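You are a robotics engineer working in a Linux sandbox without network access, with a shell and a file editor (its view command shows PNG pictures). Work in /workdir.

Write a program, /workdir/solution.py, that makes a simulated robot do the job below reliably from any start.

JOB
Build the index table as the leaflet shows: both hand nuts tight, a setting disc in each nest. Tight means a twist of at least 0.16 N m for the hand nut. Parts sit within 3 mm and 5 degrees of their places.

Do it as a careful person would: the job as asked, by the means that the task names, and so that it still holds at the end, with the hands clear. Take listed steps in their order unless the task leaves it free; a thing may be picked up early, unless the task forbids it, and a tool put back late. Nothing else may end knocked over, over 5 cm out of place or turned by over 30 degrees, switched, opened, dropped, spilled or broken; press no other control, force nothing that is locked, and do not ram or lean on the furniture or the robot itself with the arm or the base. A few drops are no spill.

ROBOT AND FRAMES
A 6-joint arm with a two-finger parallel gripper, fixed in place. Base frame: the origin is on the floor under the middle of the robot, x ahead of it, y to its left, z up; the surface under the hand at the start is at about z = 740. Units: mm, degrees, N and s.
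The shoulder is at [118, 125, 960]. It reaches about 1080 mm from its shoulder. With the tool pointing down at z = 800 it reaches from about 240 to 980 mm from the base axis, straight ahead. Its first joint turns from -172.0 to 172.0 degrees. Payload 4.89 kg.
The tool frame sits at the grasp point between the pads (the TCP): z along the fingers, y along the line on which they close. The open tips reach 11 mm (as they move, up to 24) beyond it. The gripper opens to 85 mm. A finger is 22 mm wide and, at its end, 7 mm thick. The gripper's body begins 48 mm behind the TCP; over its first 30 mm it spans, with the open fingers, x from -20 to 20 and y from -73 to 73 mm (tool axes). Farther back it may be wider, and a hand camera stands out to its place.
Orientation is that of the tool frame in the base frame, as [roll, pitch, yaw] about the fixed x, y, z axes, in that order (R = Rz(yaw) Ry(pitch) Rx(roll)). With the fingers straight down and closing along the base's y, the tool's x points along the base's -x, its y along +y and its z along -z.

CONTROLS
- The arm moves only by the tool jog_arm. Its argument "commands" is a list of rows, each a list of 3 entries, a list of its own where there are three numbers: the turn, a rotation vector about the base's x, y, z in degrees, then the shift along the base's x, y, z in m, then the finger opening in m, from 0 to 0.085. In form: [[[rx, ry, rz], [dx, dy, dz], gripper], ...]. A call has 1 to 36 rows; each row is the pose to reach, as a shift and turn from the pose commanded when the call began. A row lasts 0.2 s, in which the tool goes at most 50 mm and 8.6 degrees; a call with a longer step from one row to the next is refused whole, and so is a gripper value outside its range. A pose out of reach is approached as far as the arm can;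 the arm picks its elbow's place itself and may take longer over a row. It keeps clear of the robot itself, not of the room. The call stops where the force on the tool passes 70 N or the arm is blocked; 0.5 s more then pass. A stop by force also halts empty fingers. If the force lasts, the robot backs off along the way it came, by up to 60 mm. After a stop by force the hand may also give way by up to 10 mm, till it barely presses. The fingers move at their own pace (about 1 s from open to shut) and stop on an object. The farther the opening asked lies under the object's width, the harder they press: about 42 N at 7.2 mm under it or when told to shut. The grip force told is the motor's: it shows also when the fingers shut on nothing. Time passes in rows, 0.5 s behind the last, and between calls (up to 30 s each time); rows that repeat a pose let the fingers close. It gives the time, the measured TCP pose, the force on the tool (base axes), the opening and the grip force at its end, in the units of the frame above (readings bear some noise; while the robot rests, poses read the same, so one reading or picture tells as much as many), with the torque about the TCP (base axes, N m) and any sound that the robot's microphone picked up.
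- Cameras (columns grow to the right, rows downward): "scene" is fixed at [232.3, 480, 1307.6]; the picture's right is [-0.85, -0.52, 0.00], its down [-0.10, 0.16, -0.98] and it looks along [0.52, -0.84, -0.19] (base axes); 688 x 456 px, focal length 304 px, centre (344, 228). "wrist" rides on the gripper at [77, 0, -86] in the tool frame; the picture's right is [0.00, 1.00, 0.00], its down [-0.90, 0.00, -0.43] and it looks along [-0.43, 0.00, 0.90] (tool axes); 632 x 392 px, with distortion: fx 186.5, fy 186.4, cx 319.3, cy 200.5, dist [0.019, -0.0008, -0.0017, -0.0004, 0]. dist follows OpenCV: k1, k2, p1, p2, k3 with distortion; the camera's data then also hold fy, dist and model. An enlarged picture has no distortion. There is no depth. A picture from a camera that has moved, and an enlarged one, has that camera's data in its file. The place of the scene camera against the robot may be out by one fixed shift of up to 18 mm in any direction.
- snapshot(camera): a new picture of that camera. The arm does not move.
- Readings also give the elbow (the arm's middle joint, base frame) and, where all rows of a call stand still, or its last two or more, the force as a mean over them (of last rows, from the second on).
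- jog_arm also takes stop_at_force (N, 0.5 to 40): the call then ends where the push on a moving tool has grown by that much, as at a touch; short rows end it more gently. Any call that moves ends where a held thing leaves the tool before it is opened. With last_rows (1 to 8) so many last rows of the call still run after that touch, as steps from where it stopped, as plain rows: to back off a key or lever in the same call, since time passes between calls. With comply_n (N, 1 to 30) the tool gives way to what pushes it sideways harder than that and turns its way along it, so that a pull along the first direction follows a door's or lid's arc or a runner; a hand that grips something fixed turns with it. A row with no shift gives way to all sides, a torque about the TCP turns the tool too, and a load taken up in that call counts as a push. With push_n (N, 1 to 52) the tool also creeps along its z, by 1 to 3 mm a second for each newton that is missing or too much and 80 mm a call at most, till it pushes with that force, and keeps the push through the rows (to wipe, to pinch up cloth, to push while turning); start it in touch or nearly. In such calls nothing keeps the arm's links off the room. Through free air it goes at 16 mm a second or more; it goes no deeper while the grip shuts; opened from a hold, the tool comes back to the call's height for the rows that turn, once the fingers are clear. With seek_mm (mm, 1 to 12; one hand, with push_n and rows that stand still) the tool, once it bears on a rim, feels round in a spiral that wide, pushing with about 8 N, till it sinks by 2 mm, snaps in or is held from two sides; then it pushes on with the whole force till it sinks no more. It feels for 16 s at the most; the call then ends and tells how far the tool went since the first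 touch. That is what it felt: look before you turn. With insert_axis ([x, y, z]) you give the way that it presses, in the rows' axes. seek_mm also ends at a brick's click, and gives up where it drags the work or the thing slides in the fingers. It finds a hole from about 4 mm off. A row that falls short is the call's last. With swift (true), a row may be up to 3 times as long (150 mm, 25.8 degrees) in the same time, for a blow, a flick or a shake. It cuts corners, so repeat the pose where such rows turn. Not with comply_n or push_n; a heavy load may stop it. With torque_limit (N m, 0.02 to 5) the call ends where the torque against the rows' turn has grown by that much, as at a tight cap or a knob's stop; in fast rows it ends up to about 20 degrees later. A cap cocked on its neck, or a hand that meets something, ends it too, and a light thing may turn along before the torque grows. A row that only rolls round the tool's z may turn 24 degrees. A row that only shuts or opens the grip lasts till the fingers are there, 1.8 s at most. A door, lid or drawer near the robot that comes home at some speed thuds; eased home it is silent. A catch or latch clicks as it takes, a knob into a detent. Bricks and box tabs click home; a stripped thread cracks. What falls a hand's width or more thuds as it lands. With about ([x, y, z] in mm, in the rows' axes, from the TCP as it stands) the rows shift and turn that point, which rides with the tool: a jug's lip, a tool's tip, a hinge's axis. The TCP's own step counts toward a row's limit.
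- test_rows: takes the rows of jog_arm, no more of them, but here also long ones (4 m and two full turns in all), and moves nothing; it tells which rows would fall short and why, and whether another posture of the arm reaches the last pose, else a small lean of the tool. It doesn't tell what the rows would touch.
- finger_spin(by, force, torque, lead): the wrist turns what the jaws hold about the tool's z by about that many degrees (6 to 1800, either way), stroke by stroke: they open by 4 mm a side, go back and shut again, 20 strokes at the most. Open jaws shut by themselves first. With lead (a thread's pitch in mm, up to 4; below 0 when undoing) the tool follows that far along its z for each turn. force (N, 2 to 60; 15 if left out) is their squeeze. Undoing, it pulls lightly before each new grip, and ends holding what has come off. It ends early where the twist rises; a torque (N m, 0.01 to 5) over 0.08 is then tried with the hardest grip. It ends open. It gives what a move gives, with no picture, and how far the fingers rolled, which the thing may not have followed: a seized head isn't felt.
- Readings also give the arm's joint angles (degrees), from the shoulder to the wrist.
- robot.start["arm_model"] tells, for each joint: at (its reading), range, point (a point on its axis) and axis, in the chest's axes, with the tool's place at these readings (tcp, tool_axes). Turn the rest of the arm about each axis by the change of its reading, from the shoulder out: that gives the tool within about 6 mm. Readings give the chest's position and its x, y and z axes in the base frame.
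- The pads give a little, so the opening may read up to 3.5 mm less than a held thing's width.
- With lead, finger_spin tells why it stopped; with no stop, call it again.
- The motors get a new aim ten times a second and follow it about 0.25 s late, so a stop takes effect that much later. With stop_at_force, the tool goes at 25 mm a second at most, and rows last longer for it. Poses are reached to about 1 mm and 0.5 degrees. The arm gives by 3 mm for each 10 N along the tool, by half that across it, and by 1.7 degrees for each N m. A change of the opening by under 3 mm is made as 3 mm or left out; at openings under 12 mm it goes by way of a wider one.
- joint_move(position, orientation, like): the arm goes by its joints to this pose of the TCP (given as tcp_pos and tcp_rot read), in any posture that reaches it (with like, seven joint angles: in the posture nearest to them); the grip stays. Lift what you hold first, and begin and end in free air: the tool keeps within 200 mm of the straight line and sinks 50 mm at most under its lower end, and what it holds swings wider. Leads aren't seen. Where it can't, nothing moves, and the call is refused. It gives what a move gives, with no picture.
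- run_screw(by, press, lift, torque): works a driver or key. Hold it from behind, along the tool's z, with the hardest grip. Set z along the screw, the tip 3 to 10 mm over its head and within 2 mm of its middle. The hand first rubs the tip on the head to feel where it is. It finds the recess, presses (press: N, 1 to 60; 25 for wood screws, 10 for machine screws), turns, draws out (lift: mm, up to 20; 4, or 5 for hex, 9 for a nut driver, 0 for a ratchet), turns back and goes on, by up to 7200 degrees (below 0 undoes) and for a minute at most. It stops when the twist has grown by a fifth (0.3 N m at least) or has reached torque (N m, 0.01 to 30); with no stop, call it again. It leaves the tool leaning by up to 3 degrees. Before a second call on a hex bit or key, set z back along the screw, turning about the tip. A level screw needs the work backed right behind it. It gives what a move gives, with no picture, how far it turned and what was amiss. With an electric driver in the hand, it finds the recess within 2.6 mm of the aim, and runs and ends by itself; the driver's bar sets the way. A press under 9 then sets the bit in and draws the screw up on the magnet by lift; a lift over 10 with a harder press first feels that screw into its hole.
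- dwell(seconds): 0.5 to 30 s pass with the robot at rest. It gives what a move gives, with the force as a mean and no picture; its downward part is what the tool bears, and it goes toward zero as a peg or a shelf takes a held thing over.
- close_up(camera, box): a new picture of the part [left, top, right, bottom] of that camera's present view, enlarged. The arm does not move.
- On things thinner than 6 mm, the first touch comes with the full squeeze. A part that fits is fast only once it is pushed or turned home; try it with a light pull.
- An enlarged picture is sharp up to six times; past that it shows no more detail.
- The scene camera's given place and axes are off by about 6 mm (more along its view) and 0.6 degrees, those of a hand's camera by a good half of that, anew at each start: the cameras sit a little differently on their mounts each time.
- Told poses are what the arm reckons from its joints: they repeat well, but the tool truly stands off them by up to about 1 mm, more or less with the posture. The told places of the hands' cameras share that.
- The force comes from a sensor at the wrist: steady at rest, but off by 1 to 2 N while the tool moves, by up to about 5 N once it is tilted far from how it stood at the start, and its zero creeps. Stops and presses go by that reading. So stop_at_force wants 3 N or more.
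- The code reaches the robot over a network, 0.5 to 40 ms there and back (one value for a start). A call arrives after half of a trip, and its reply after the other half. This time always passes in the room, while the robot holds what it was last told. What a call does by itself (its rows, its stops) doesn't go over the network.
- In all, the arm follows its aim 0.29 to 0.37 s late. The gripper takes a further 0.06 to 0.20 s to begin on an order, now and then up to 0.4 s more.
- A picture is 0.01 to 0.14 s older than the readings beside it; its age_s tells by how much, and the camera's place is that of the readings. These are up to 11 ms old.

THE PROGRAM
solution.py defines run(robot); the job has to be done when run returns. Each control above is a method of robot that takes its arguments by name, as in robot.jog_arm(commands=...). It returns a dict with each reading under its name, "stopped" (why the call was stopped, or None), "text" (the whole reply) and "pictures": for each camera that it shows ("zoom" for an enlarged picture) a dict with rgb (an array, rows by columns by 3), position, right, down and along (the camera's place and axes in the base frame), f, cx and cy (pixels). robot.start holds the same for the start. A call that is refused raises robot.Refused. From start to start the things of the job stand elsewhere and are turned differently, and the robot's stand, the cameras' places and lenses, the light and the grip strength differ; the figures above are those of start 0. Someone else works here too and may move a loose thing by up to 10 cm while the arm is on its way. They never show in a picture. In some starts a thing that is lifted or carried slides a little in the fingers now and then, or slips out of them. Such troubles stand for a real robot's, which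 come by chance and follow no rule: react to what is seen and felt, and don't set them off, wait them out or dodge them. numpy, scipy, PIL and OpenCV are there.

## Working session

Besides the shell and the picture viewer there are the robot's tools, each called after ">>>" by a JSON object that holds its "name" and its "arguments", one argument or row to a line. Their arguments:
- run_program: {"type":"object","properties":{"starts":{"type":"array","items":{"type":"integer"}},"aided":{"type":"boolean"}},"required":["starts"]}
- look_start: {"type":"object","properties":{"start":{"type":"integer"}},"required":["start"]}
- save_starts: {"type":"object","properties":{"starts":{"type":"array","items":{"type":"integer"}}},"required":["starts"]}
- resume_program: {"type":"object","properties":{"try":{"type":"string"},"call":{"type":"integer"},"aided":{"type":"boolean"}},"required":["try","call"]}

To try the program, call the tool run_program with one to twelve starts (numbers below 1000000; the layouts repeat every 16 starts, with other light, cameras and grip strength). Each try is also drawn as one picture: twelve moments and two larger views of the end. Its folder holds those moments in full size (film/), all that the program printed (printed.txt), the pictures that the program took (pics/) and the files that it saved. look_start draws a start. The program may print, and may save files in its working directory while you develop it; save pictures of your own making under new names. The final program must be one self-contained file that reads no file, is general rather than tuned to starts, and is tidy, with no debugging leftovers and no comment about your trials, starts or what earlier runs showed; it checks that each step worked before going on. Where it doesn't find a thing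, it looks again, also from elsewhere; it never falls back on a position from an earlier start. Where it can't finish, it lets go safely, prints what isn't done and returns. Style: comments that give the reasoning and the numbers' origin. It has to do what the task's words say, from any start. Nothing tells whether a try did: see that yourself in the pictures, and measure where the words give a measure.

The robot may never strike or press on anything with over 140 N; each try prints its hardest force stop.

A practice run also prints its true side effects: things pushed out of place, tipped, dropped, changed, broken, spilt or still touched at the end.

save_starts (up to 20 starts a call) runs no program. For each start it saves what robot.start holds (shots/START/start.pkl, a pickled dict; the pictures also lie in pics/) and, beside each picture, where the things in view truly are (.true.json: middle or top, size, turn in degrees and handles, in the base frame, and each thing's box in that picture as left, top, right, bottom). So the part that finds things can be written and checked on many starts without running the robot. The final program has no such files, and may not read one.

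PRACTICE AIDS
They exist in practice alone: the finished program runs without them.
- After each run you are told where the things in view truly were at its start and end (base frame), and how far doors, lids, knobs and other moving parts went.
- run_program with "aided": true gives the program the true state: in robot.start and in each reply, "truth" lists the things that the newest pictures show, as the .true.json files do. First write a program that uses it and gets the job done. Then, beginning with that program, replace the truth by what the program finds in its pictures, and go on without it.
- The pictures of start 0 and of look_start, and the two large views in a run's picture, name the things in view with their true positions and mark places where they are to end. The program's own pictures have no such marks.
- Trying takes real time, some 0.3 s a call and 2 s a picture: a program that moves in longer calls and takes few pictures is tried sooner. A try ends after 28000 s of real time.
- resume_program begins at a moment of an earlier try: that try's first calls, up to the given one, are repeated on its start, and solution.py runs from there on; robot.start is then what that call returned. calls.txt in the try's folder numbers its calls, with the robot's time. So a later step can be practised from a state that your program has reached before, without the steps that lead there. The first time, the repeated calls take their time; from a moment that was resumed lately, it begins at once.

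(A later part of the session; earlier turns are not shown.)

>>> {"name": "run_program", "arguments": {
  "starts": [0,1,2,4,5,6,7,8]
}}

```text
start 0: the program ran to its end; ended at 104 s after 62 calls; force stops 0; side effects: it driver is still touched; picture: runs/016_start0/film.png
truly, at the start (base frame, mm): bed plate middle [569.0, -499.0, 788.0], turned -135.0 degrees; short bush middle [418.0, -468.0, 745.0], turned -4.0 degrees; tall bush middle [525.0, -370.0, 748.0], turned 145.0 degrees; driver wheel middle [278.0, -668.0, 759.0], turned -130.0 degrees; star wheel middle [420.0, -814.0, 755.0], turned -38.0 degrees; toothed pulley middle [619.0, -663.0, 750.0], turned -164.0 degrees; dial plate middle [714.0, -206.0, 753.0], turned -17.0 degrees; disc nest middle [924.0, -320.0, 748.0], turned -65.0 degrees; setting disc middle [179.0, -769.0, 746.0], turned 38.0 degrees; disc nest middle [909.0, -84.0, 748.0], turned -22.0 degrees; setting disc middle [461.0, -954.0, 746.0], turned 161.0 degrees; disc nest middle [949.0, -184.0, 748.0], turned -151.0 degrees; setting disc middle [205.0, -879.0, 746.0], turned -129.0 degrees; disc nest middle [937.0, -499.0, 748.0], turned -10.0 degrees; setting disc middle [361.0, -943.0, 746.0], turned 30.0 degrees; hand nut middle [459.0, -420.0, 750.0], turned 65.0 degrees
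truly, at the end (base frame, mm): bed plate middle [569.0, -499.0, 788.0], turned -135.0 degrees; short bush middle [534.0, -534.0, 762.0], turned 43.0 degrees; tall bush middle [608.0, -460.0, 765.0], turned 145.0 degrees; driver wheel middle [527.0, -542.0, 862.0], turned -132.0 degrees; star wheel middle [420.0, -814.0, 755.0], turned -38.0 degrees; toothed pulley middle [619.0, -663.0, 750.0], turned -164.0 degrees; dial plate middle [714.0, -206.0, 753.0], turned -17.0 degrees; disc nest middle [924.0, -320.0, 748.0], turned -65.0 degrees; setting disc middle [179.0, -769.0, 746.0], turned 38.0 degrees; disc nest middle [909.0, -84.0, 748.0], turned -22.0 degrees; setting disc middle [461.0, -954.0, 746.0], turned 161.0 degrees; disc nest middle [949.0, -184.0, 748.0], turned -151.0 degrees; setting disc middle [205.0, -879.0, 746.0], turned -129.0 degrees; disc nest middle [937.0, -499.0, 748.0], turned -10.0 degrees; setting disc middle [361.0, -943.0, 746.0], turned 30.0 degrees; hand nut middle [459.0, -420.0, 750.0], turned 65.0 degrees
tall bush: done
short bush: done
driver wheel: the driver wheel lies askew in the fingers
Not done: the driver wheel lies askew in the fingers

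start 1: the program ran to its end; ended at 150 s after 88 calls; force stops 0; side effects: none; picture: runs/016_start1/film.png
truly, at the start (base frame, mm): bed plate middle [548.0, -517.0, 788.0], turned 137.0 degrees; short bush middle [381.0, -389.0, 745.0], turned 41.0 degrees; tall bush middle [577.0, -238.0, 748.0], turned 68.0 degrees; driver wheel middle [228.0, -665.0, 759.0], turned -139.0 degrees; star wheel middle [436.0, -712.0, 755.0], turned -131.0 degrees; toothed pulley middle [316.0, -586.0, 750.0], turned -61.0 degrees; dial plate middle [985.0, -344.0, 753.0], turned 104.0 degrees; disc nest middle [706.0, -348.0, 748.0], turned -127.0 degrees; setting disc middle [294.0, -790.0, 746.0], turned -77.0 degrees; disc nest middle [688.0, -236.0, 748.0], turned -114.0 degrees; setting disc middle [154.0, -787.0, 746.0], turned -139.0 degrees; disc nest middle [851.0, -461.0, 748.0], turned -121.0 degrees; setting disc middle [226.0, -983.0, 746.0], turned -84.0 degrees; disc nest middle [805.0, -125.0, 748.0], turned 45.0 degrees; setting disc middle [175.0, -886.0, 746.0], turned 119.0 degrees; hand nut middle [77.0, -756.0, 750.0], turned 23.0 degrees
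truly, at the end (base frame, mm): bed plate middle [548.0, -517.0, 788.0], turned 137.0 degrees; driver wheel middle [503.0, -475.0, 786.0], turned 138.0 degrees; star wheel middle [588.0, -555.0, 788.0], turned -133.0 degrees; toothed pulley middle [316.0, -586.0, 750.0], turned -61.0 degrees; dial plate middle [985.0, -344.0, 753.0], turned 104.0 degrees; disc nest middle [706.0, -348.0, 748.0], turned -127.0 degrees; setting disc middle [294.0, -790.0, 746.0], turned -77.0 degrees; disc nest middle [688.0, -236.0, 748.0], turned -114.0 degrees; setting disc middle [154.0, -787.0, 746.0], turned -139.0 degrees; disc nest middle [851.0, -461.0, 748.0], turned -121.0 degrees; setting disc middle [226.0, -983.0, 746.0], turned -84.0 degrees; disc nest middle [805.0, -125.0, 748.0], turned 45.0 degrees; setting disc middle [175.0, -886.0, 746.0], turned 119.0 degrees; hand nut middle [77.0, -756.0, 750.0], turned 23.0 degrees; hand nut middle [713.0, -493.0, 750.0], turned -176.0 degrees; leaflet middle [736.0, -722.0, 873.0], turned -137.0 degrees
solution.py:416: RuntimeWarning: overflow encountered in multiply
  return cv2.distanceTransform(np.uint8(mask), cv2.DIST_L2, 5) * CELL
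tall bush: done
short bush: done
driver wheel: done
star wheel: the star wheel doesn't sit right
Not done: the star wheel doesn't sit right

start 2: the program ran to its end; ended at 675 s after 415 calls; force stops 0; side effects: none; picture: runs/016_start2/film.png
truly, at the start (base frame, mm): bed plate middle [475.0, -461.0, 788.0], turned -135.0 degrees; short bush middle [283.0, -351.0, 745.0], turned 46.0 degrees; tall bush middle [388.0, -221.0, 748.0], turned -139.0 degrees; driver wheel middle [207.0, -564.0, 759.0], turned -131.0 degrees; star wheel middle [296.0, -749.0, 755.0], turned -142.0 degrees; toothed pulley middle [344.0, -417.0, 750.0], turned 105.0 degrees; dial plate middle [583.0, -195.0, 753.0], turned -135.0 degrees; disc nest middle [824.0, -365.0, 748.0], turned -20.0 degrees; setting disc middle [89.0, -643.0, 746.0], turned 150.0 degrees; disc nest middle [388.0, -321.0, 748.0], turned -12.0 degrees; setting disc middle [153.0, -724.0, 746.0], turned -15.0 degrees; disc nest middle [814.0, -183.0, 748.0], turned 67.0 degrees; setting disc middle [187.0, -812.0, 746.0], turned -46.0 degrees; disc nest middle [665.0, -77.0, 748.0], turned 160.0 degrees; setting disc middle [365.0, -900.0, 746.0], turned 96.0 degrees; hand nut middle [57.0, -567.0, 750.0], turned 118.0 degrees
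truly, at the end (base frame, mm): bed plate middle [474.0, -460.0, 788.0], turned -135.0 degrees; driver wheel middle [431.0, -503.0, 786.0], turned -136.0 degrees; toothed pulley middle [439.0, -496.0, 808.0], turned 136.0 degrees; dial plate middle [514.0, -422.0, 810.0], turned -136.0 degrees; disc nest middle [566.0, -423.0, 813.0], turned 10.0 degrees; setting disc middle [566.0, -424.0, 823.0], turned -135.0 degrees; disc nest middle [512.0, -474.0, 813.0], turned -7.0 degrees; setting disc middle [511.0, -474.0, 823.0], turned 15.0 degrees; disc nest middle [462.0, -421.0, 813.0], turned 82.0 degrees; setting disc middle [462.0, -421.0, 823.0], turned 29.0 degrees; disc nest middle [515.0, -370.0, 813.0], turned 131.0 degrees; setting disc middle [515.0, -370.0, 823.0], turned 126.0 degrees; hand nut middle [513.0, -422.0, 834.0], turned 155.0 degrees; hand nut middle [439.0, -495.0, 829.0], turned -130.0 degrees; leaflet middle [652.0, -725.0, 873.0], turned -144.0 degrees
tall bush: done
short bush: done
driver wheel: done
star wheel: done
toothed pulley: done
hand nut on the driver post: done
dial plate: done
hand nut on the star post: done
disc nest 1: done
disc nest 2: done
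disc nest 3: done
disc nest 4: done
setting disc 1: done
setting disc 2: done
setting disc 3: done
setting disc 4: done

start 4: the program ran to its end; ended at 108 s after 61 calls; force stops 0; side effects: it driver is still touched; picture: runs/016_start4/film.png
truly, at the start (base frame, mm): bed plate middle [505.0, -515.0, 788.0], turned -132.0 degrees; short bush middle [460.0, -290.0, 745.0], turned 110.0 degrees; tall bush middle [331.0, -325.0, 748.0], turned -167.0 degrees; driver wheel middle [150.0, -559.0, 759.0], turned -34.0 degrees; star wheel middle [339.0, -697.0, 755.0], turned -119.0 degrees; toothed pulley middle [238.0, -455.0, 750.0], turned 50.0 degrees; dial plate middle [604.0, -207.0, 753.0], turned -137.0 degrees; disc nest middle [934.0, -372.0, 748.0], turned 15.0 degrees; setting disc middle [212.0, -735.0, 746.0], turned 41.0 degrees; disc nest middle [423.0, -367.0, 748.0], turned -130.0 degrees; setting disc middle [65.0, -806.0, 746.0], turned -162.0 degrees; disc nest middle [787.0, -143.0, 748.0], turned 55.0 degrees; setting disc middle [297.0, -971.0, 746.0], turned -105.0 degrees; disc nest middle [717.0, -35.0, 748.0], turned 31.0 degrees; setting disc middle [302.0, -834.0, 746.0], turned 61.0 degrees; hand nut middle [93.0, -717.0, 750.0], turned -6.0 degrees
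truly, at the end (base frame, mm): bed plate middle [505.0, -515.0, 788.0], turned -132.0 degrees; tall bush middle [542.0, -474.0, 765.0], turned -152.0 degrees; driver wheel middle [464.0, -559.0, 860.0], turned -135.0 degrees; star wheel middle [339.0, -697.0, 755.0], turned -119.0 degrees; toothed pulley middle [238.0, -455.0, 750.0], turned 50.0 degrees; dial plate middle [604.0, -207.0, 753.0], turned -137.0 degrees; setting disc middle [212.0, -735.0, 746.0], turned 41.0 degrees; disc nest middle [423.0, -367.0, 748.0], turned -130.0 degrees; setting disc middle [65.0, -806.0, 746.0], turned -162.0 degrees; disc nest middle [787.0, -143.0, 748.0], turned 55.0 degrees; setting disc middle [297.0, -971.0, 746.0], turned -105.0 degrees; setting disc middle [302.0, -834.0, 746.0], turned 61.0 degrees; hand nut middle [93.0, -717.0, 750.0], turned -6.0 degrees; hand nut middle [664.0, -336.0, 750.0], turned -103.0 degrees; leaflet middle [614.0, -721.0, 873.0], turned -134.0 degrees
tall bush: done
short bush: done
driver wheel: the driver wheel lies askew in the fingers
Not done: the driver wheel lies askew in the fingers

start 5: the program ran to its end; ended at 649 s after 401 calls; force stops 0; side effects: none; picture: runs/016_start5/film.png
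truly, at the start (base frame, mm): bed plate middle [475.0, -542.0, 788.0], turned -130.0 degrees; short bush middle [470.0, -718.0, 745.0], turned -26.0 degrees; tall bush middle [397.0, -395.0, 748.0], turned 116.0 degrees; driver wheel middle [132.0, -655.0, 759.0], turned -21.0 degrees; star wheel middle [352.0, -772.0, 755.0], turned -130.0 degrees; toothed pulley middle [347.0, -421.0, 750.0], turned 44.0 degrees; dial plate middle [581.0, -257.0, 753.0], turned -129.0 degrees; disc nest middle [778.0, -123.0, 748.0], turned -74.0 degrees; setting disc middle [56.0, -802.0, 746.0], turned -84.0 degrees; disc nest middle [804.0, -480.0, 748.0], turned -24.0 degrees; setting disc middle [219.0, -802.0, 746.0], turned -126.0 degrees; disc nest middle [758.0, -301.0, 748.0], turned 61.0 degrees; setting disc middle [382.0, -968.0, 746.0], turned 60.0 degrees; disc nest middle [703.0, -423.0, 748.0], turned -42.0 degrees; setting disc middle [292.0, -929.0, 746.0], turned -154.0 degrees; hand nut middle [206.0, -519.0, 750.0], turned 133.0 degrees
truly, at the end (base frame, mm): bed plate middle [475.0, -542.0, 788.0], turned -130.0 degrees; driver wheel middle [436.0, -589.0, 786.0], turned -131.0 degrees; toothed pulley middle [444.0, -581.0, 808.0], turned 137.0 degrees; dial plate middle [511.0, -499.0, 810.0], turned -129.0 degrees; disc nest middle [459.0, -504.0, 813.0], turned -59.0 degrees; setting disc middle [459.0, -504.0, 823.0], turned -25.0 degrees; disc nest middle [562.0, -495.0, 813.0], turned 22.0 degrees; setting disc middle [515.0, -551.0, 823.0], turned -96.0 degrees; disc nest middle [505.0, -448.0, 813.0], turned 32.0 degrees; setting disc middle [506.0, -448.0, 823.0], turned 75.0 degrees; disc nest middle [516.0, -551.0, 813.0], turned -56.0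 degrees; setting disc middle [562.0, -495.0, 823.0], turned -79.0 degrees; hand nut middle [511.0, -500.0, 834.0], turned 146.0 degrees; hand nut middle [443.0, -580.0, 829.0], turned 6.0 degrees; leaflet middle [642.0, -783.0, 873.0], turned -142.0 degrees
tall bush: done
short bush: done
driver wheel: done
star wheel: done
toothed pulley: done
hand nut on the driver post: done
dial plate: done
hand nut on the star post: done
disc nest 1: done
disc nest 2: done
disc nest 3: done
disc nest 4: done
setting disc 1: done
setting disc 2: done
setting disc 3: done
setting disc 4: done

start 6: the program ran to its end; ended at 714 s after 421 calls; force stops 0; side effects: none; picture: runs/016_start6/film.png
truly, at the start (base frame, mm): bed plate middle [502.0, -498.0, 788.0], turned -137.0 degrees; short bush middle [695.0, -490.0, 745.0], turned 46.0 degrees; tall bush middle [478.0, -301.0, 748.0], turned -100.0 degrees; driver wheel middle [226.0, -604.0, 759.0], turned -136.0 degrees; star wheel middle [355.0, -729.0, 755.0], turned -127.0 degrees; toothed pulley middle [273.0, -478.0, 750.0], turned -65.0 degrees; dial plate middle [651.0, -175.0, 753.0], turned 40.0 degrees; disc nest middle [699.0, -362.0, 748.0], turned 23.0 degrees; setting disc middle [182.0, -867.0, 746.0], turned -17.0 degrees; disc nest middle [843.0, -399.0, 748.0], turned 37.0 degrees; setting disc middle [427.0, -883.0, 746.0], turned 179.0 degrees; disc nest middle [758.0, -77.0, 748.0], turned 127.0 degrees; setting disc middle [157.0, -731.0, 746.0], turned 172.0 degrees; disc nest middle [822.0, -306.0, 748.0], turned 39.0 degrees; setting disc middle [581.0, -592.0, 746.0], turned -40.0 degrees; hand nut middle [117.0, -665.0, 750.0], turned -136.0 degrees
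truly, at the end (base frame, mm): bed plate middle [502.0, -497.0, 788.0], turned -137.0 degrees; driver wheel middle [457.0, -539.0, 786.0], turned -141.0 degrees; toothed pulley middle [466.0, -532.0, 808.0], turned 38.0 degrees; dial plate middle [542.0, -460.0, 810.0], turned 43.0 degrees; disc nest middle [541.0, -512.0, 813.0], turned 7.0 degrees; setting disc middle [491.0, -459.0, 823.0], turned 60.0 degrees; disc nest middle [594.0, -462.0, 813.0], turned 66.0 degrees; setting disc middle [595.0, -462.0, 823.0], turned -118.0 degrees; disc nest middle [491.0, -458.0, 813.0], turned 127.0 degrees; setting disc middle [544.0, -409.0, 823.0], turned -150.0 degrees; disc nest middle [544.0, -409.0, 813.0], turned 9.0 degrees; setting disc middle [541.0, -511.0, 823.0], turned -25.0 degrees; hand nut middle [542.0, -460.0, 834.0], turned -122.0 degrees; hand nut middle [465.0, -531.0, 829.0], turned -2.0 degrees; leaflet middle [743.0, -683.0, 873.0], turned -136.0 degrees
tall bush: done
short bush: done
driver wheel: the part left the fingers
driver wheel: done
star wheel: done
toothed pulley: done
hand nut on the driver post: done
dial plate: done
hand nut on the star post: done
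disc nest 1: done
disc nest 2: done
disc nest 3: done
disc nest 4: done
setting disc 1: done
setting disc 2: done
setting disc 3: the part left the fingers
setting disc 3: done
setting disc 4: done

start 7: the program ran to its end; ended at 63 s after 36 calls; force stops 0; side effects: it tall is still touched; picture: runs/016_start7/film.png
truly, at the start (base frame, mm): bed plate middle [437.0, -552.0, 788.0], turned -159.0 degrees; short bush middle [322.0, -400.0, 745.0], turned 156.0 degrees; tall bush middle [408.0, -353.0, 748.0], turned 51.0 degrees; driver wheel middle [140.0, -650.0, 759.0], turned -128.0 degrees; star wheel middle [249.0, -766.0, 755.0], turned -43.0 degrees; toothed pulley middle [291.0, -451.0, 750.0], turned -124.0 degrees; dial plate middle [557.0, -243.0, 753.0], turned 48.0 degrees; disc nest middle [861.0, -410.0, 748.0], turned 98.0 degrees; setting disc middle [106.0, -870.0, 746.0], turned 40.0 degrees; disc nest middle [637.0, -426.0, 748.0], turned -115.0 degrees; setting disc middle [-8.0, -773.0, 746.0], turned 26.0 degrees; disc nest middle [756.0, -345.0, 748.0], turned -28.0 degrees; setting disc middle [435.0, -917.0, 746.0], turned 149.0 degrees; disc nest middle [862.0, -248.0, 748.0], turned -79.0 degrees; setting disc middle [172.0, -913.0, 746.0], turned -66.0 degrees; hand nut middle [179.0, -518.0, 750.0], turned 89.0 degrees
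truly, at the end (base frame, mm): bed plate middle [437.0, -552.0, 788.0], turned -159.0 degrees; tall bush middle [489.0, -533.0, 830.0], turned 41.0 degrees; driver wheel middle [140.0, -650.0, 759.0], turned -128.0 degrees; star wheel middle [249.0, -766.0, 755.0], turned -43.0 degrees; toothed pulley middle [291.0, -451.0, 750.0], turned -124.0 degrees; dial plate middle [557.0, -243.0, 753.0], turned 48.0 degrees; disc nest middle [861.0, -410.0, 748.0], turned 98.0 degrees; setting disc middle [106.0, -870.0, 746.0], turned 40.0 degrees; disc nest middle [637.0, -426.0, 748.0], turned -115.0 degrees; setting disc middle [-8.0, -773.0, 746.0], turned 26.0 degrees; disc nest middle [756.0, -345.0, 748.0], turned -28.0 degrees; setting disc middle [435.0, -917.0, 746.0], turned 149.0 degrees; disc nest middle [862.0, -248.0, 748.0], turned -79.0 degrees; setting disc middle [172.0, -913.0, 746.0], turned -66.0 degrees; hand nut middle [179.0, -518.0, 750.0], turned 89.0 degrees; hand nut middle [247.0, -494.0, 750.0], turned 130.0 degrees
tall bush: the tall bush stuck on the way down
Not done: the tall bush stuck on the way down

start 8: the program ran to its end; ended at 137 s after 81 calls; force stops 0; side effects: none; picture: runs/016_start8/film.png
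truly, at the start (base frame, mm): bed plate middle [508.0, -503.0, 788.0], turned -127.0 degrees; short bush middle [396.0, -347.0, 745.0], turned -156.0 degrees; tall bush middle [625.0, -576.0, 748.0], turned -5.0 degrees; driver wheel middle [174.0, -552.0, 759.0], turned 62.0 degrees; star wheel middle [334.0, -761.0, 755.0], turned 34.0 degrees; toothed pulley middle [441.0, -298.0, 750.0], turned 63.0 degrees; dial plate middle [650.0, -201.0, 753.0], turned -40.0 degrees; disc nest middle [719.0, -357.0, 748.0], turned 103.0 degrees; setting disc middle [73.0, -640.0, 746.0], turned -55.0 degrees; disc nest middle [816.0, -269.0, 748.0], turned -35.0 degrees; setting disc middle [145.0, -802.0, 746.0], turned -136.0 degrees; disc nest middle [873.0, -165.0, 748.0], turned 47.0 degrees; setting disc middle [224.0, -844.0, 746.0], turned -105.0 degrees; disc nest middle [913.0, -319.0, 748.0], turned 12.0 degrees; setting disc middle [106.0, -726.0, 746.0], turned 60.0 degrees; hand nut middle [531.0, -774.0, 750.0], turned 3.0 degrees
truly, at the end (base frame, mm): bed plate middle [508.0, -503.0, 788.0], turned -127.0 degrees; driver wheel middle [471.0, -553.0, 786.0], turned -127.0 degrees; star wheel middle [541.0, -460.0, 788.0], turned 53.0 degrees; dial plate middle [650.0, -201.0, 753.0], turned -40.0 degrees; disc nest middle [719.0, -357.0, 748.0], turned 103.0 degrees; setting disc middle [73.0, -640.0, 746.0], turned -55.0 degrees; disc nest middle [816.0, -269.0, 748.0], turned -35.0 degrees; setting disc middle [145.0, -802.0, 746.0], turned -136.0 degrees; disc nest middle [873.0, -165.0, 748.0], turned 47.0 degrees; setting disc middle [224.0, -844.0, 746.0], turned -105.0 degrees; disc nest middle [913.0, -319.0, 748.0], turned 12.0 degrees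; setting disc middle [106.0, -726.0, 746.0], turned 60.0 degrees; hand nut middle [531.0, -774.0, 750.0], turned 3.0 degrees; hand nut middle [337.0, -412.0, 750.0], turned -59.0 degrees; leaflet middle [778.0, -641.0, 873.0], turned -138.0 degrees
tall bush: done
short bush: done
driver wheel: done
star wheel: the star wheel doesn't sit right
Not done: the star wheel doesn't sit right
```

```bash
cd /workdir; for k in 0 4 1 8 7; do echo "== $k"; tail -14 runs/016_start$k/dev.txt | cut -c1-210 | sed 's/<put_on//; s/  */ /g'; done
```

```text
== 0
 locate pick driver wheel q=0.94 x [ 285.7 -659.05 740.49 590. 0. 0. ] d [ -0.47 0.74 0. 359.28] free q=0.94 [ 0.01 0.1 0.26 0.04 0.14 -0.18]
#56 t=95.1 pick n=4 p=[ 285.5 -659.1 814.6] y=102.5 l=0.0 e=[-0.2 -0.1 -0. ] r=[ 0. -0.1 0.1] F=[0.0, 0.4, -0.1] T=[-0.05, 0.0, 0.01] w=51.1 
#57 t=97.4 pick n=8 p=[ 285.5 -659.4 781.9] y=102.5 l=0.0 e=[-0.2 -0.4 0.3] r=[ 0. -0.1 0.1] F=[0.3, 0.4, 0.3] T=[-0.07, 0.05, 0.02] w=51.1 
#58 picture pick
 locate pick driver wheel q=0.98 x [ 285.59 -659.31 740.49 590.01 0. 0. ] d [-0.12 -0.26 0. 0.01] free q=0.98 [ 0.12 0.07 0.44 0. -0.13 -0.17]
 fit pick driver wheel q=0.91 x [ 285.66 -659.03 740.86 590.24 0. 0. ] d [0.01 0.15 0.37 0.23 0. 0. ]
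#59 t=99.0 set_opening<pick n=1 p=[ 285.5 -659.3 781.9] y=102.5 l=0.0 e=[-0.1 -0.1 0.2] r=[-0. -0. 0.1] F=[-0.6, 0.1, 0.0] T=[-0.03, -0.13, 0.01] w=34.1 
#60 t=103.5 travel<carry n=19 p=[ 534.5 -534.1 887.3] y=97.4 l=0.0 e=[ 0.3 0.2 -0.2] r=[ 0.1 0. -0.2] F=[-0.1, 0.4, -4.9] T=[-0.08, 0.01, 0.0] w=33.6 
#61 picture check_bed
 fit check_bed bed plate q=0.98 x [ 569.64 -498.45 740.49 225.02 0. 0. ] d [ 0.12 0.21 0. -0.02 0. 0. ]
#62 picture check_grip
 locate check_grip driver wheel q=0.21 x [ 534.54 -531.72 846.26 -139.07 0.1 0.01] d [ 0.08 2.08 0. -3.91] free q=0.48 [-0.01 -0.2 -1.51 0. -0.05 0.24]
>>> driver wheel: the driver wheel lies askew in the fingers
>>> Not done: the driver wheel lies askew in the fingers
== 4
 locate pick driver wheel q=0.92 x [ 140.8 -552.06 740.3 325.42 0. 0. ] d [-0.89 -0.18 0. 0.58] free q=0.91 [ 0.01 0.06 0.11 -0.06 0.21 -0.06]
#55 t=99.2 pick n=4 p=[ 140.7 -551.9 814.2] y=92.9 l=0.0 e=[-0.1 0.2 -0.2] r=[-0. 0. -0.1] F=[0.9, 0.0, 0.5] T=[-0.02, 0.13, -0.01] w=51.2 
#56 t=101.4 pick n=8 p=[ 140.6 -552.2 781.5] y=92.9 l=0.0 e=[-0.2 -0.1 0.1] r=[-0. 0. -0.1] F=[0.5, 0.0, 0.2] T=[-0.01, 0.07, 0.0] w=51.2 
#57 picture pick
 locate pick driver wheel q=0.98 x [ 141.1 -552.11 740.3 325.39 0. 0. ] d [ 0.3 -0.05 0. -0.03] free q=0.98 [ 0.01 0.03 0.12 -0. 0.07 -0.4 ]
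 fit pick driver wheel q=0.94 x [ 140.84 -552.11 740.25 325.44 0. 0. ] d [-0.11 -0.02 -0.05 0.03 0. 0. ]
#58 t=103.0 set_opening<pick n=1 p=[ 140.7 -552.2 781.7] y=92.9 l=0.0 e=[-0. -0.1 0.3] r=[-0. 0. -0.1] F=[0.9, 0.0, 0.3] T=[0.01, 0.27, -0.02] w=33.9 
#59 t=108.0 travel<carry n=22 p=[ 472. -551. 887.5] y=-4.5 l=0.0 e=[ 0.6 0.6 -0.3] r=[0.1 0.1 0.3] F=[0.1, -0.2, -4.6] T=[0.01, 0.02, -0.01] w=33.6 
#60 picture check_bed
 fit check_bed bed plate q=0.96 x [ 504.83 -514.64 740.3 228.18 0. 0. ] d [-0.04 -0.31 0. 0.02 0. 0. ]
#61 picture check_grip
 locate check_grip driver wheel q=0.40 x [ 477.04 -550.67 846.05 -123.7 0.11 0.09] d [5.01 0.26 0. 7.87] free q=0.44 [-0.58 -0.18 -0.93 -0.02 -0.05 -0.3 ]
>>> driver wheel: the driver wheel lies askew in the fingers
>>> Not done: the driver wheel lies askew in the fingers
== 1
#80 t=141.0 travel<carry n=15 p=[ 588.5 -554.6 886.1] y=121.9 l=-0.2 e=[ 0.3 -0.2 -0.1] r=[-0. 0.2 -0.3] F=[-0.1, -0.3, -2.7] T=[0.0, -0.03, -0.01] w=32.5 
#81 picture check_bed
 fit check_bed bed plate q=0.69 x [ 547.85 -516.38 740.48 136.73 0. 0. ] d [-0.23 0.35 0. -0.09 0. 0. ]
#82 picture check_grip
 locate check_grip star wheel q=0.95 x [ 589.03 -554.35 851.4 49.28 -0.02 0.22] d [0.69 0.23 0. 2.7 ] free q=0.95 [-0.1 0.13 0.28 -0.01 0. 0.03]
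#83 t=142.1 thread_on n=2 p=[ 587.9 -554.3 875.3] y=119.1 l=-0.2 e=[0.4 0.3 0.1] r=[-0. 0.2 -0. ] F=[-0.1, -0.6, -2.1] T=[0.08, -0.01, 0.0] w=32.5 
#84 t=146.2 lower<thread_on n=16 p=[ 587.6 -554.3 807.9] y=119.1 l=-0.2 e=[0.1 0.3 3.2] r=[-0.1 -0.3 -0. ] F=[-0.1, -0.5, -2.2] T=[0.06, -0.03, 0.02] w=32.5 in row 16: the force on the tool changed by as much 
#85 t=147.6 set_opening<release n=1 p=[ 587.6 -554.3 807.9] y=119.1 l=-0.4 e=[0. 0. 0.] r=[ 0.1 -0.2 -0. ] F=[-0.1, -0.6, -0.3] T=[0.06, -0.03, 0.02] w=44.8 
#86 t=148.8 inspect n=3 p=[ 587.6 -554.3 878. ] y=119.1 l=-0.4 e=[0. 0. 0.5] r=[-0. 0.2 -0. ] F=[-0.3, -0.3, -0.4] T=[0.02, -0.06, -0.01] w=44.8 
#87 t=150.0 inspect n=3 p=[ 587.6 -554.4 878.1] y=119.1 l=-0.4 e=[ 0. -0.1 0.4] r=[-0.1 0.2 -0. ] F=[0.1, -0.5, -0.5] T=[0.06, 0.01, -0.01] w=84.8 
#88 picture inspect
 locate inspect star wheel q=0.30 x [ 587.81 -555.43 772.48 136.21 0. 0. ] d [-0.37 -1.07 0. -0.62] free q=0.98 [ 0.72 1.04 0.67 0.58 -0.05 0.17]
>>> star wheel: the star wheel doesn't sit right
>>> Not done: the star wheel doesn't sit right
== 8
#73 t=127.2 travel<carry n=23 p=[ 541.5 -459.7 884.7] y=120.3 l=0.2 e=[-0.3 -0.1 -0.2] r=[-0. -0.4 -0. ] F=[-0.1, -0.1, -2.4] T=[0.02, -0.03, -0.01] w=32.5 
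#74 picture check_bed
 fit check_bed bed plate q=0.75 x [ 507.88 -503.41 740.57 232.73 0. 0. ] d [-0.57 -0.13 0. -0.01 0. 0. ]
#75 picture check_grip
 locate check_grip star wheel q=0.95 x [ 541.82 -459.8 851.4 48.02 -0.02 -0.36] d [ 0.16 -0.17 0. -4.71] free q=0.96 [ 0.11 -0.06 -0.25 0.04 0.02 -0.09]
#76 t=128.5 thread_on n=2 p=[ 541.6 -459.7 874.2] y=125.0 l=0.2 e=[-0. -0.3 0.3] r=[-0.3 -0.1 0.2] F=[0.2, 0.1, -1.3] T=[-0.02, 0.03, 0.01] w=32.5 
#77 t=132.6 lower<thread_on n=16 p=[ 541.2 -459.6 807.4] y=125.0 l=0.2 e=[-0.4 -0.2 4. ] r=[-0.2 -0.2 0.2] F=[-0.1, 0.7, 0.0] T=[-0.07, 0.0, 0.01] w=32.5 in row 16: the force on the tool changed by as much 
#78 t=133.8 set_opening<release n=1 p=[ 541.3 -459.6 807.3] y=125.2 l=-0.1 e=[ 0.1 0. -0.1] r=[0.4 0.4 0. ] F=[-0.1, 0.7, 0.4] T=[-0.1, -0.02, 0.01] w=45.2 
#79 t=135.1 inspect n=3 p=[ 541.1 -459.5 877.4] y=125.2 l=0.1 e=[-0.1 0.1 -0.2] r=[0.1 0.2 0. ] F=[-0.2, 0.5, -0.2] T=[-0.07, -0.03, -0.02] w=45.2 
#80 t=137.0 inspect n=3 p=[ 541.1 -459.5 877.4] y=125.2 l=0.2 e=[-0.1 0.1 -0.1] r=[0.1 0.2 0. ] F=[-0.1, 0.3, -0.1] T=[-0.05, -0.01, -0.02] w=85.2 
#81 picture inspect
 locate inspect star wheel q=0.23 x [ 540.76 -461.29 772.57 232.95 0. 0. ] d [-0.98 -1.79 0. 0.2 ] free q=0.44 [-0.6 0.48 -0.07 0.65 -0.13 -1.02]
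>>> star wheel: the star wheel doesn't sit right
>>> Not done: the star wheel doesn't sit right
== 7
#29 t=54.8 pick n=5 p=[ 407.3 -352.5 771.6] y=120.0 l=0.0 e=[-0.5 -0.1 -0. ] r=[ 0. -0. -0.] F=[0.2, -0.2, -0.2] T=[0.04, 0.04, 0.0] w=44.0 
#30 picture pick
 locate pick tall bush q=0.91 x [ 408.19 -352.79 740.86 0. 0. 0. ] d [ 0.39 -0.39 0. 0. ] free q=0.90 [-0.12 0.22 0.38 0. 0. -0.08]
 fit pick tall bush q=0.87 x [ 407.53 -351.94 742.17 0. 0. 0. ] d [-0.47 0.65 1.31 0. 0. 0. ]
#31 t=56.4 set_opening<pick n=1 p=[ 407.3 -352.4 771.7] y=120.0 l=0.0 e=[-0.3 0. 0.1] r=[ 0. -0. -0.] F=[0.0, -0.2, 0.1] T=[0.04, 0.02, 0.0] w=24.8 
#32 t=60.1 travel<carry n=15 p=[ 488.9 -532.4 881.4] y=110.6 l=0.0 e=[0.4 0.2 0. ] r=[0.1 0. 0.1] F=[-0.3, -0.4, -0.3] T=[0.06, -0.04, -0.02] w=24.8 
#33 picture check_bed
 fit check_bed bed plate q=0.94 x [ 436.65 -551.43 740.86 200.61 0. 0. ] d [-0.23 0.25 0. 0. 0. 0. ]
#34 picture check_grip
 locate check_grip tall bush q=0.85 x [ 488.55 -531.72 851.87 -9.3 0.09 0.04] d [-0.23 0.37 0. 0. ] free q=0.87 [ 0.32 -0.52 -0.95 0. 0.27 -0.04]
#35 t=61.3 thread_on n=2 p=[ 488.8 -532.6 870.4] y=110.6 l=0.0 e=[0.1 0.3 0. ] r=[0.1 0. 0.1] F=[-0.1, -0.4, -0.4] T=[0.07, 0.0, 0.0] w=24.8 
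#36 t=63.1 lower<thread_on n=18 p=[ 488.8 -532.7 853.7] y=110.6 l=0.0 e=[ 0.1 0.2 61.3] r=[0.1 0. 0.1] F=[0.1, 0.1, -0.5] T=[-0.01, 0.02, -0.01] w=24.8 in row 7: the force on the tool changed by as much a 
>>> tall bush: the tall bush stuck on the way down
>>> Not done: the tall bush stuck on the way down
```

```bash
cd /workdir; ls runs/016_start0 runs/016_start0/pics | head -60; grep -n -B8 -A12 'left the fingers' runs/016_start6/dev.txt | cut -c1-200 | sed 's/<put_on//; s/  */ /g; s/ r=\[[^]]*\]//; s/ T=\[[^]]*\]//' | grep -v 'picture\|overview'
```

```text
runs/016_start0:
calls.txt
dev.txt
film
film.png
map22.png
pics
printed.txt
solution.py
views.pkl

runs/016_start0/pics:
000_scene.json
000_scene.png
000_wrist.json
000_wrist.png
002_zoom.json
002_zoom.png
005_zoom.json
005_zoom.png
007_zoom.json
007_zoom.png
010_zoom.json
010_zoom.png
012_zoom.json
012_zoom.png
015_zoom.json
015_zoom.png
017_zoom.json
017_zoom.png
020_zoom.json
020_zoom.png
022_zoom.json
022_zoom.png
025_zoom.json
025_zoom.png
027_zoom.json
027_zoom.png
031_zoom.json
031_zoom.png
034_zoom.json
034_zoom.png
038_zoom.json
038_zoom.png
039_zoom.json
039_zoom.png
046_zoom.json
046_zoom.png
049_zoom.json
049_zoom.png
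052_zoom.json
052_zoom.png
056_zoom.json
056_zoom.png
057_zoom.json
057_zoom.png
064_zoom.json
064_zoom.png
067_zoom.json
067_zoom.png
69- locate pick driver wheel q=0.93 x [ 233.96 -595.14 740.55 223.41 0. 0. ] d [-0.37 0.25 0. 2.44] free q=0.94 [ 0.1 0.07 0.18 0.14 0.14 -0.32]
70-#53 t=91.5 pick n=4 p=[ 234. -594.9 814.9] y=95.9 l=0.0 e=[0. 0.2 0.2] F=[-0.5, 0.3, 0.3] w=52.0 
71-#54 t=93.8 pick n=8 p=[ 233.8 -595.4 781.7] y=95.9 l=0.0 e=[-0.2 -0.3 0. ] F=[0.2, 0.0, 1.4] w=52.0 
73- locate pick driver wheel q=0.98 x [ 234.11 -595.27 740.55 223.43 0. 0. ] d [ 0.15 -0.13 0. 0.02] free q=0.98 [ 0.03 0.1 0.21 0. 0.21 -0.16]
74- fit pick driver wheel q=0.93 x [ 234. -595.15 740.89 223.36 0. 0. ] d [-0.03 0.05 0.34 -0.06 0. 0. ]
75-#56 t=95.4 set_opening<pick n=1 p=[ 233.8 -595.5 781.8] y=96.0 l=0.1 e=[-0.1 -0.3 0.1] F=[0.2, 0.0, 0.6] w=34.0 
76-#57 t=96.8 travel<carry n=18 p=[ 271.8 -585. 830.8] y=95.7 l=0.0 e=[-194.1 -53.8 -56.7] F=[-0.5, 1.1, -0.1] w=0.0 in row 5: the held thing left the to
77:>>> driver wheel: the part left the fingers
78-#58 t=98.5 set_opening<build n=1 p=[ 272.2 -584.9 830.7] y=96.1 l=-0.0 e=[ 0.4 0.1 -0.1] F=[-0.7, 0.6, -0.2] w=45.2 
88- stock [('driver wheel', 234.0, -593.0), ('star wheel', 355.0, -728.0), ('toothed pulley', 273.0, -477.0), ('hand nut', 434.0, -357.0), ('hand nut', 117.0, -664.0), ('disc nest', 700.0, -362.0), 
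89-#68 t=124.3 travel<pick n=25 p=[ 250.4 -582.6 834.8] y=100.1 l=-0.0 e=[-0.5 -0.4 0.2] F=[0.3, 0.3, 0.2] w=85.3 
--
484- locate pick setting disc q=0.90 x [ 157.28 -730.16 740.55 0. 0. 0. ] d [-0.31 0.51 0. 0. ] free q=0.92 [ 0.02 -0. -0.07 0. 0.13 -0.12]
485-#375 t=637.9 pick n=4 p=[ 157.7 -730.3 784.9] y=90.0 l=0.0 e=[ 0.4 -0.1 -0.6] F=[-0.1, 0.0, 0.6] w=68.0 
486-#376 t=639.5 pick n=5 p=[ 157. -730.1 766.9] y=90.0 l=0.0 e=[-0.3 0.1 -0.1] F=[-0.1, -0.4, 0.1] w=68.0 
488- locate pick setting disc q=0.89 x [ 157.29 -729.99 740.55 0. 0. 0. ] d [0.01 0.17 0. 0. ] free q=0.90 [-0. -0.17 -0.25 0. -0.01 -0.01]
489- fit pick setting disc q=0.90 x [ 157.28 -730.22 740.29 0. 0. 0. ] d [-0.01 -0.15 -0.26 0. 0. 0. ]
490-#378 t=641.8 set_opening<pick n=1 p=[ 157. -729.8 766.9] y=90.0 l=0.0 e=[-0.2 0.3 -0.1] F=[-0.1, -0.2, -0.1] w=49.6 
491-#379 t=645.0 travel<carry n=30 p=[ 327. -588.9 794.6] y=119.9 l=-0.1 e=[-217.3 -181.9 -67.6] F=[0.0, -0.1, -0.5] w=15.0 in row 13: the held thing left
492:>>> setting disc 3: the part left the fingers
493-#380 t=646.5 set_opening<build n=1 p=[ 327.1 -588.6 794.8] y=102.8 l=-0.2 e=[0.1 0.3 0.2] F=[-0.2, -0.4, -0.4] w=44.9 
503- stock [('setting disc', 275.0, -632.0), ('setting disc', 182.0, -867.0)]
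504-#390 t=670.5 travel<pick n=25 p=[ 288.9 -620. 807.7] y=103.5 l=-0.0 e=[-0.6 -0.3 0.1] F=[0.3, 1.1, 0.0] w=84.7 
```

```bash
cd /workdir; grep -h 'locate check_grip' runs/016_start*/dev.txt runs/015_start*/dev.txt | sed 's/  */ /g; s/ x \[[^]]*\]//; s/locate check_grip//' | sort | awk '{print}' | cut -c1-130
```

```text
  dial plate q=0.66 d [ 0.19 -0.17 0. 0.13] free q=0.67 [-0.02 0.03 -0.09 -0.06 -0.19 -0.04]
  dial plate q=0.67 d [-0.44 -0.33 0. 0.13] free q=0.67 [ 0.08 0.07 0.18 -0. -0.17 0.05]
  dial plate q=0.69 d [ 0.5 -0.09 0. 0.1 ] free q=0.69 [-0. 0.01 0.15 -0.07 -0. 0.05]
  dial plate q=0.71 d [0.12 0.34 0. 0.15] free q=0.68 [-0.03 -0.02 -0.07 0.07 -0.09 -0.05]
  disc nest q=0.70 d [0.17 0.49 0. 0. ] free q=0.69 [ 0.13 -0.32 -0.31 0. -0.53 0.06]
  disc nest q=0.72 d [0.07 0.11 0. 0. ] free q=0.74 [ 0.36 -0.03 -0.27 0. -0.07 -0.51]
  disc nest q=0.72 d [0.17 0.49 0. 0. ] free q=0.71 [ 0.16 -0.26 -0.26 0. -0.32 -0.39]
  disc nest q=0.73 d [-0.32 -0.79 0. 0. ] free q=0.72 [ 0.14 -0.26 -0.21 0. -0.53 -0.15]
  disc nest q=0.73 d [-0.6 0.07 0. 0. ] free q=0.72 [ 0.39 -0.07 -0.43 0. -0.06 -0.34]
  disc nest q=0.73 d [0.03 0.52 0. 0. ] free q=0.75 [ 0.07 -0.09 -0.04 0. -0.2 -0.2 ]
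  disc nest q=0.74 d [0.18 0.16 0. 0. ] free q=0.74 [ 0.09 0.1 -0.04 0. 0.54 -0.13]
  disc nest q=0.74 d [0.25 0.21 0. 0. ] free q=0.77 [ 0.14 -0.22 -0.11 0. -0.55 -0.4 ]
  disc nest q=0.75 d [-0.4 -0.14 0. 0. ] free q=0.77 [ 0.12 -0.22 -0.14 0. -0.44 -0.22]
  disc nest q=0.77 d [ 0.33 -0.15 0. 0. ] free q=0.75 [ 0.25 -0.44 -0.39 0. 0.13 -0.19]
  disc nest q=0.78 d [-0.24 0.1 0. 0. ] free q=0.79 [ 0.07 -0.07 -0.07 0. -0.34 -0.07]
  disc nest q=0.78 d [-0.28 -0.29 0. 0. ] free q=0.78 [ 0.18 -0.07 -0.2 0. -0.22 -0.16]
  disc nest q=0.79 d [-0.25 -0. 0. 0. ] free q=0.82 [ 0.14 0. 0.05 0. 0.06 -0.39]
  disc nest q=0.79 d [-0.34 0.38 0. 0. ] free q=0.80 [ 0.11 -0.08 0. 0. -0.2 -0.36]
  disc nest q=0.79 d [0.01 0.39 0. 0. ] free q=0.76 [-0.26 0. 0.3 0. 0.13 -0.12]
  disc nest q=0.80 d [ 0.14 -0.16 0. 0. ] free q=0.78 [ 0.03 -0.04 0.01 0. -0.5 -0.37]
  driver wheel q=0.21 d [ 0.08 2.08 0. -3.91] free q=0.48 [-0.01 -0.2 -1.51 0. -0.05 0.24]
  driver wheel q=0.40 d [5.01 0.26 0. 7.87] free q=0.44 [-0.58 -0.18 -0.93 -0.02 -0.05 -0.3 ]
  driver wheel q=0.78 d [-0.01 0.25 0. -0.03] free q=0.81 [0.24 0.16 0.57 0. 0.77 0.36]
  driver wheel q=0.89 d [ 0.61 0.73 0. -0.09] free q=0.90 [-0. 0.13 0.38 0.08 0.59 -0.05]
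  driver wheel q=0.89 d [-0.14 0.06 0. -0.09] free q=0.81 [-0.29 -0.26 0.84 0. -0.33 0.88]
  driver wheel q=0.90 d [0.66 0.26 0. 0.25] free q=0.90 [ 0.02 0.01 0.04 -0.02 -0.2 -0.18]
  driver wheel q=0.97 d [-0.55 -0.1 0. 2. ] free q=0.97 [ 0.03 0.05 0.26 0. 0.09 -0.2 ]
  driver wheel q=0.98 d [ 0.06 0.18 0. -5.97] free q=0.98 [ 0. -0.22 -0.04 0. -0.37 -0.02]
  driver wheel q=0.98 d [ 0.21 -0. 0. 1.99] free q=0.98 [ 0.11 0.1 -0.33 0. 0.45 -0.22]
  hand nut q=0.92 d [ 0.32 0.1 0. -0.59] free q=0.92 [-0.07 0.26 0.1 0.12 0.57 0.1 ]
  hand nut q=0.94 d [0.06 0.06 0. 0.02] free q=0.94 [-0.09 -0.06 -0.27 -0.14 0.37 0.5 ]
  hand nut q=0.96 d [ 0.5 0.02 0. -0.07] free q=0.96 [ 0.04 0.05 -0.19 0.07 0.49 0.1 ]
  hand nut q=0.96 d [ 0.7 -0.03 0. -0.01] free q=0.95 [-0.28 0.41 0.4 -0.08 0.38 0.36]
  hand nut q=0.96 d [-0.15 -0.52 0. -0.17] free q=0.93 [-0.52 0.51 0.68 -0.12 0.24 0.58]
  hand nut q=0.97 d [ 0.18 -0.3 0. 0.09] free q=0.95 [-0.27 0.64 0.74 0.03 0.3 0.06]
  hand nut q=0.97 d [ 0.48 0.13 0. -0.09] free q=0.95 [-0.19 0.57 0.62 0.02 0.41 0.17]
  hand nut q=0.98 d [-0.05 -0.54 0. 0.1 ] free q=0.97 [-0.29 0.42 0.42 -0.12 0.3 0.5 ]
  setting disc q=0.73 d [-0.09 -0.06 0. 0. ] free q=0.75 [ 0.42 0.06 -0.7 0. 0.15 -0.03]
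  setting disc q=0.78 d [0.56 0.15 0. 0. ] free q=0.78 [ 0.01 -0.03 -0.02 0. -0.19 0.07]
  setting disc q=0.79 d [-0.02 0.07 0. 0. ] free q=0.80 [-0.15 0.01 0.17 0. -0.17 0.1 ]
  setting disc q=0.82 d [ 0.69 -0.02 0. 0. ] free q=0.85 [ 0.25 -0.04 -0.36 0. 0.26 -0.17]
  setting disc q=0.82 d [-0.02 -0.15 0. 0. ] free q=0.81 [ 0.02 0.01 -0. 0. 0.09 -0.11]
  setting disc q=0.83 d [-0.26 0. 0. 0. ] free q=0.85 [ 0.16 -0.07 -0.2 0. -0.04 -0.38]
  setting disc q=0.83 d [0.48 0.16 0. 0. ] free q=0.84 [ 0.15 -0.04 -0.23 0. -0.04 0.01]
  setting disc q=0.85 d [0.06 0.04 0. 0. ] free q=0.86 [ 0.01 -0.13 -0.12 0. -0.32 0.25]
  setting disc q=0.86 d [ 0.28 -0.4 0. 0. ] free q=0.86 [ 0.02 -0.04 -0.05 0. -0.07 -0. ]
  setting disc q=0.87 d [ 0.13 -0.4 0. 0. ] free q=0.84 [-0.02 -0.03 -0.01 0. -0.33 0.01]
  setting disc q=0.87 d [-0.8 -0.26 0. 0. ] free q=0.87 [ 0.3 -0.1 -0.32 0. -0. 0.18]
  setting disc q=0.88 d [-0.24 0.03 0. 0. ] free q=0.86 [ 0.01 0. 0.06 0. -0.24 -0.23]
  setting disc q=0.88 d [-0.32 -0.42 0. 0. ] free q=0.87 [-0.02 0.01 0.06 0. -0.15 -0.05]
  setting disc q=0.89 d [ 0.39 -0.1 0. 0. ] free q=0.86 [-0.08 0.07 0.16 0. -0.06 0.2 ]
  setting disc q=0.89 d [ 0.7 -0.29 0. 0. ] free q=0.86 [-0.1 0.09 0.33 0. -0.11 0.07]
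  setting disc q=0.89 d [-0.47 -0.05 0. 0. ] free q=0.88 [-0.08 0.11 0.21 0. 0.06 -0.06]
  short bush q=0.92 d [0.29 0.12 0. 0. ] free q=0.92 [ 0.13 -0.14 -0.26 0. 0.03 -0.08]
  short bush q=0.93 d [0.69 0.16 0. 0. ] free q=0.93 [ 0.06 -0.08 -0.12 0. -0.02 -0.11]
  short bush q=0.94 d [-0.35 -0.13 0. 0. ] free q=0.95 [ 0.11 -0.34 -0.52 0. -0.12 0.25]
  short bush q=0.94 d [0.05 0.68 0. 0. ] free q=0.96 [ 0.15 -0.36 -0.64 0. 0.03 -0.05]
  short bush q=0.96 d [ 0.28 -0.45 0. 0. ] free q=0.96 [-0.01 0.08 0.08 0. 0.2 -0.11]
  short bush q=0.96 d [ 0.59 -0.22 0. 0. ] free q=0.96 [-0.15 0.25 0.46 0. -0.01 -0.15]
  short bush q=0.96 d [0.07 0.46 0. 0. ] free q=0.96 [ 0.05 -0.14 -0.2 0. 0.05 -0.06]
  short bush q=0.97 d [ 0.38 -0.08 0. 0. ] free q=0.96 [ 0.03 0.03 0. 0. 0.18 -0.2 ]
  short bush q=0.97 d [0.27 0.29 0. 0. ] free q=0.97 [ 0.05 -0.12 -0.17 0. -0.17 0.05]
  star wheel q=0.87 d [-0.51 -0.42 0. -0.23] free q=0.91 [ 0.02 0.28 0.29 0.14 0.15 -0.05]
  star wheel q=0.88 d [-0.06 -0.23 0. -0.03] free q=0.88 [ 0.06 -0.15 -0.45 0.06 0.08 -0.02]
  star wheel q=0.91 d [ 0.21 -0.2 0. -1.3 ] free q=0.93 [ 0.08 -0.05 -0.06 0.06 -0.03 -0.13]
  star wheel q=0.92 d [ 0.15 0.1 0. -0.04] free q=0.94 [-0.06 -0.04 -0.41 -0.03 0.62 0.12]
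  star wheel q=0.93 d [ 0.24 0.38 0. -0.01] free q=0.93 [ 0.16 -0.2 -0.53 0.1 0.3 -0.09]
  star wheel q=0.95 d [ 0.16 -0.17 0. -4.71] free q=0.96 [ 0.11 -0.06 -0.25 0.04 0.02 -0.09]
  star wheel q=0.95 d [0.69 0.23 0. 2.7 ] free q=0.95 [-0.1 0.13 0.28 -0.01 0. 0.03]
  tall bush q=0.84 d [ 0.27 -0.13 0. 0. ] free q=0.84 [-0.05 -0.05 -0.06 0. -0.04 0.27]
  tall bush q=0.85 d [-0.23 0.37 0. 0. ] free q=0.87 [ 0.32 -0.52 -0.95 0. 0.27 -0.04]
  tall bush q=0.86 d [0.26 0.09 0. 0. ] free q=0.86 [-0.15 0.4 0.54 0. 0.14 -0.18]
  tall bush q=0.86 d [0.28 0.14 0. 0. ] free q=0.85 [-0.23 0.3 0.52 0. -0.02 0.09]
  tall bush q=0.87 d [0.14 0.01 0. 0. ] free q=0.85 [-0.24 0.26 0.48 0. -0.07 0.16]
  tall bush q=0.88 d [ 0.82 -0.3 0. 0. ] free q=0.87 [-0.18 0.29 0.53 0. -0.11 -0.2 ]
  tall bush q=0.88 d [-0.1 -0.27 0. 0. ] free q=0.87 [-0.05 0.09 0.13 0. 0.02 0. ]
  tall bush q=0.89 d [ 0.5 -0.21 0. 0. ] free q=0.89 [-0.02 0.01 0.09 0. -0.16 -0.03]
  tall bush q=0.89 d [0.33 0.25 0. 0. ] free q=0.89 [ 0.12 -0.05 -0.05 0. -0.08 -0.34]
  tall bush q=0.90 d [ 0.49 -0.08 0. 0. ] free q=0.90 [ 0.06 0.02 -0.03 0. 0.14 -0.15]
  toothed pulley q=0.90 d [ 0.09 -0.03 0. 0. ] free q=0.90 [ 0.07 0.05 -0.15 0. -0.08 0.09]
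  toothed pulley q=0.92 d [-0.52 -0.02 0. 0. ] free q=0.90 [ 0.13 0.07 -0.16 0. -0.04 -0.03]
  toothed pulley q=0.93 d [0.4 0.15 0. 0. ] free q=0.93 [-0.14 -0.11 0.2 0. -0.08 0.06]
  toothed pulley q=0.93 d [0.97 0.58 0. 0. ] free q=0.94 [-0.17 -0.22 0.37 0. 0.01 -0.04]
  toothed pulley q=0.98 d [0.59 0.26 0. 0. ] free q=0.98 [-0.1 -0.2 -0.25 0. -0.11 -0.06]
```

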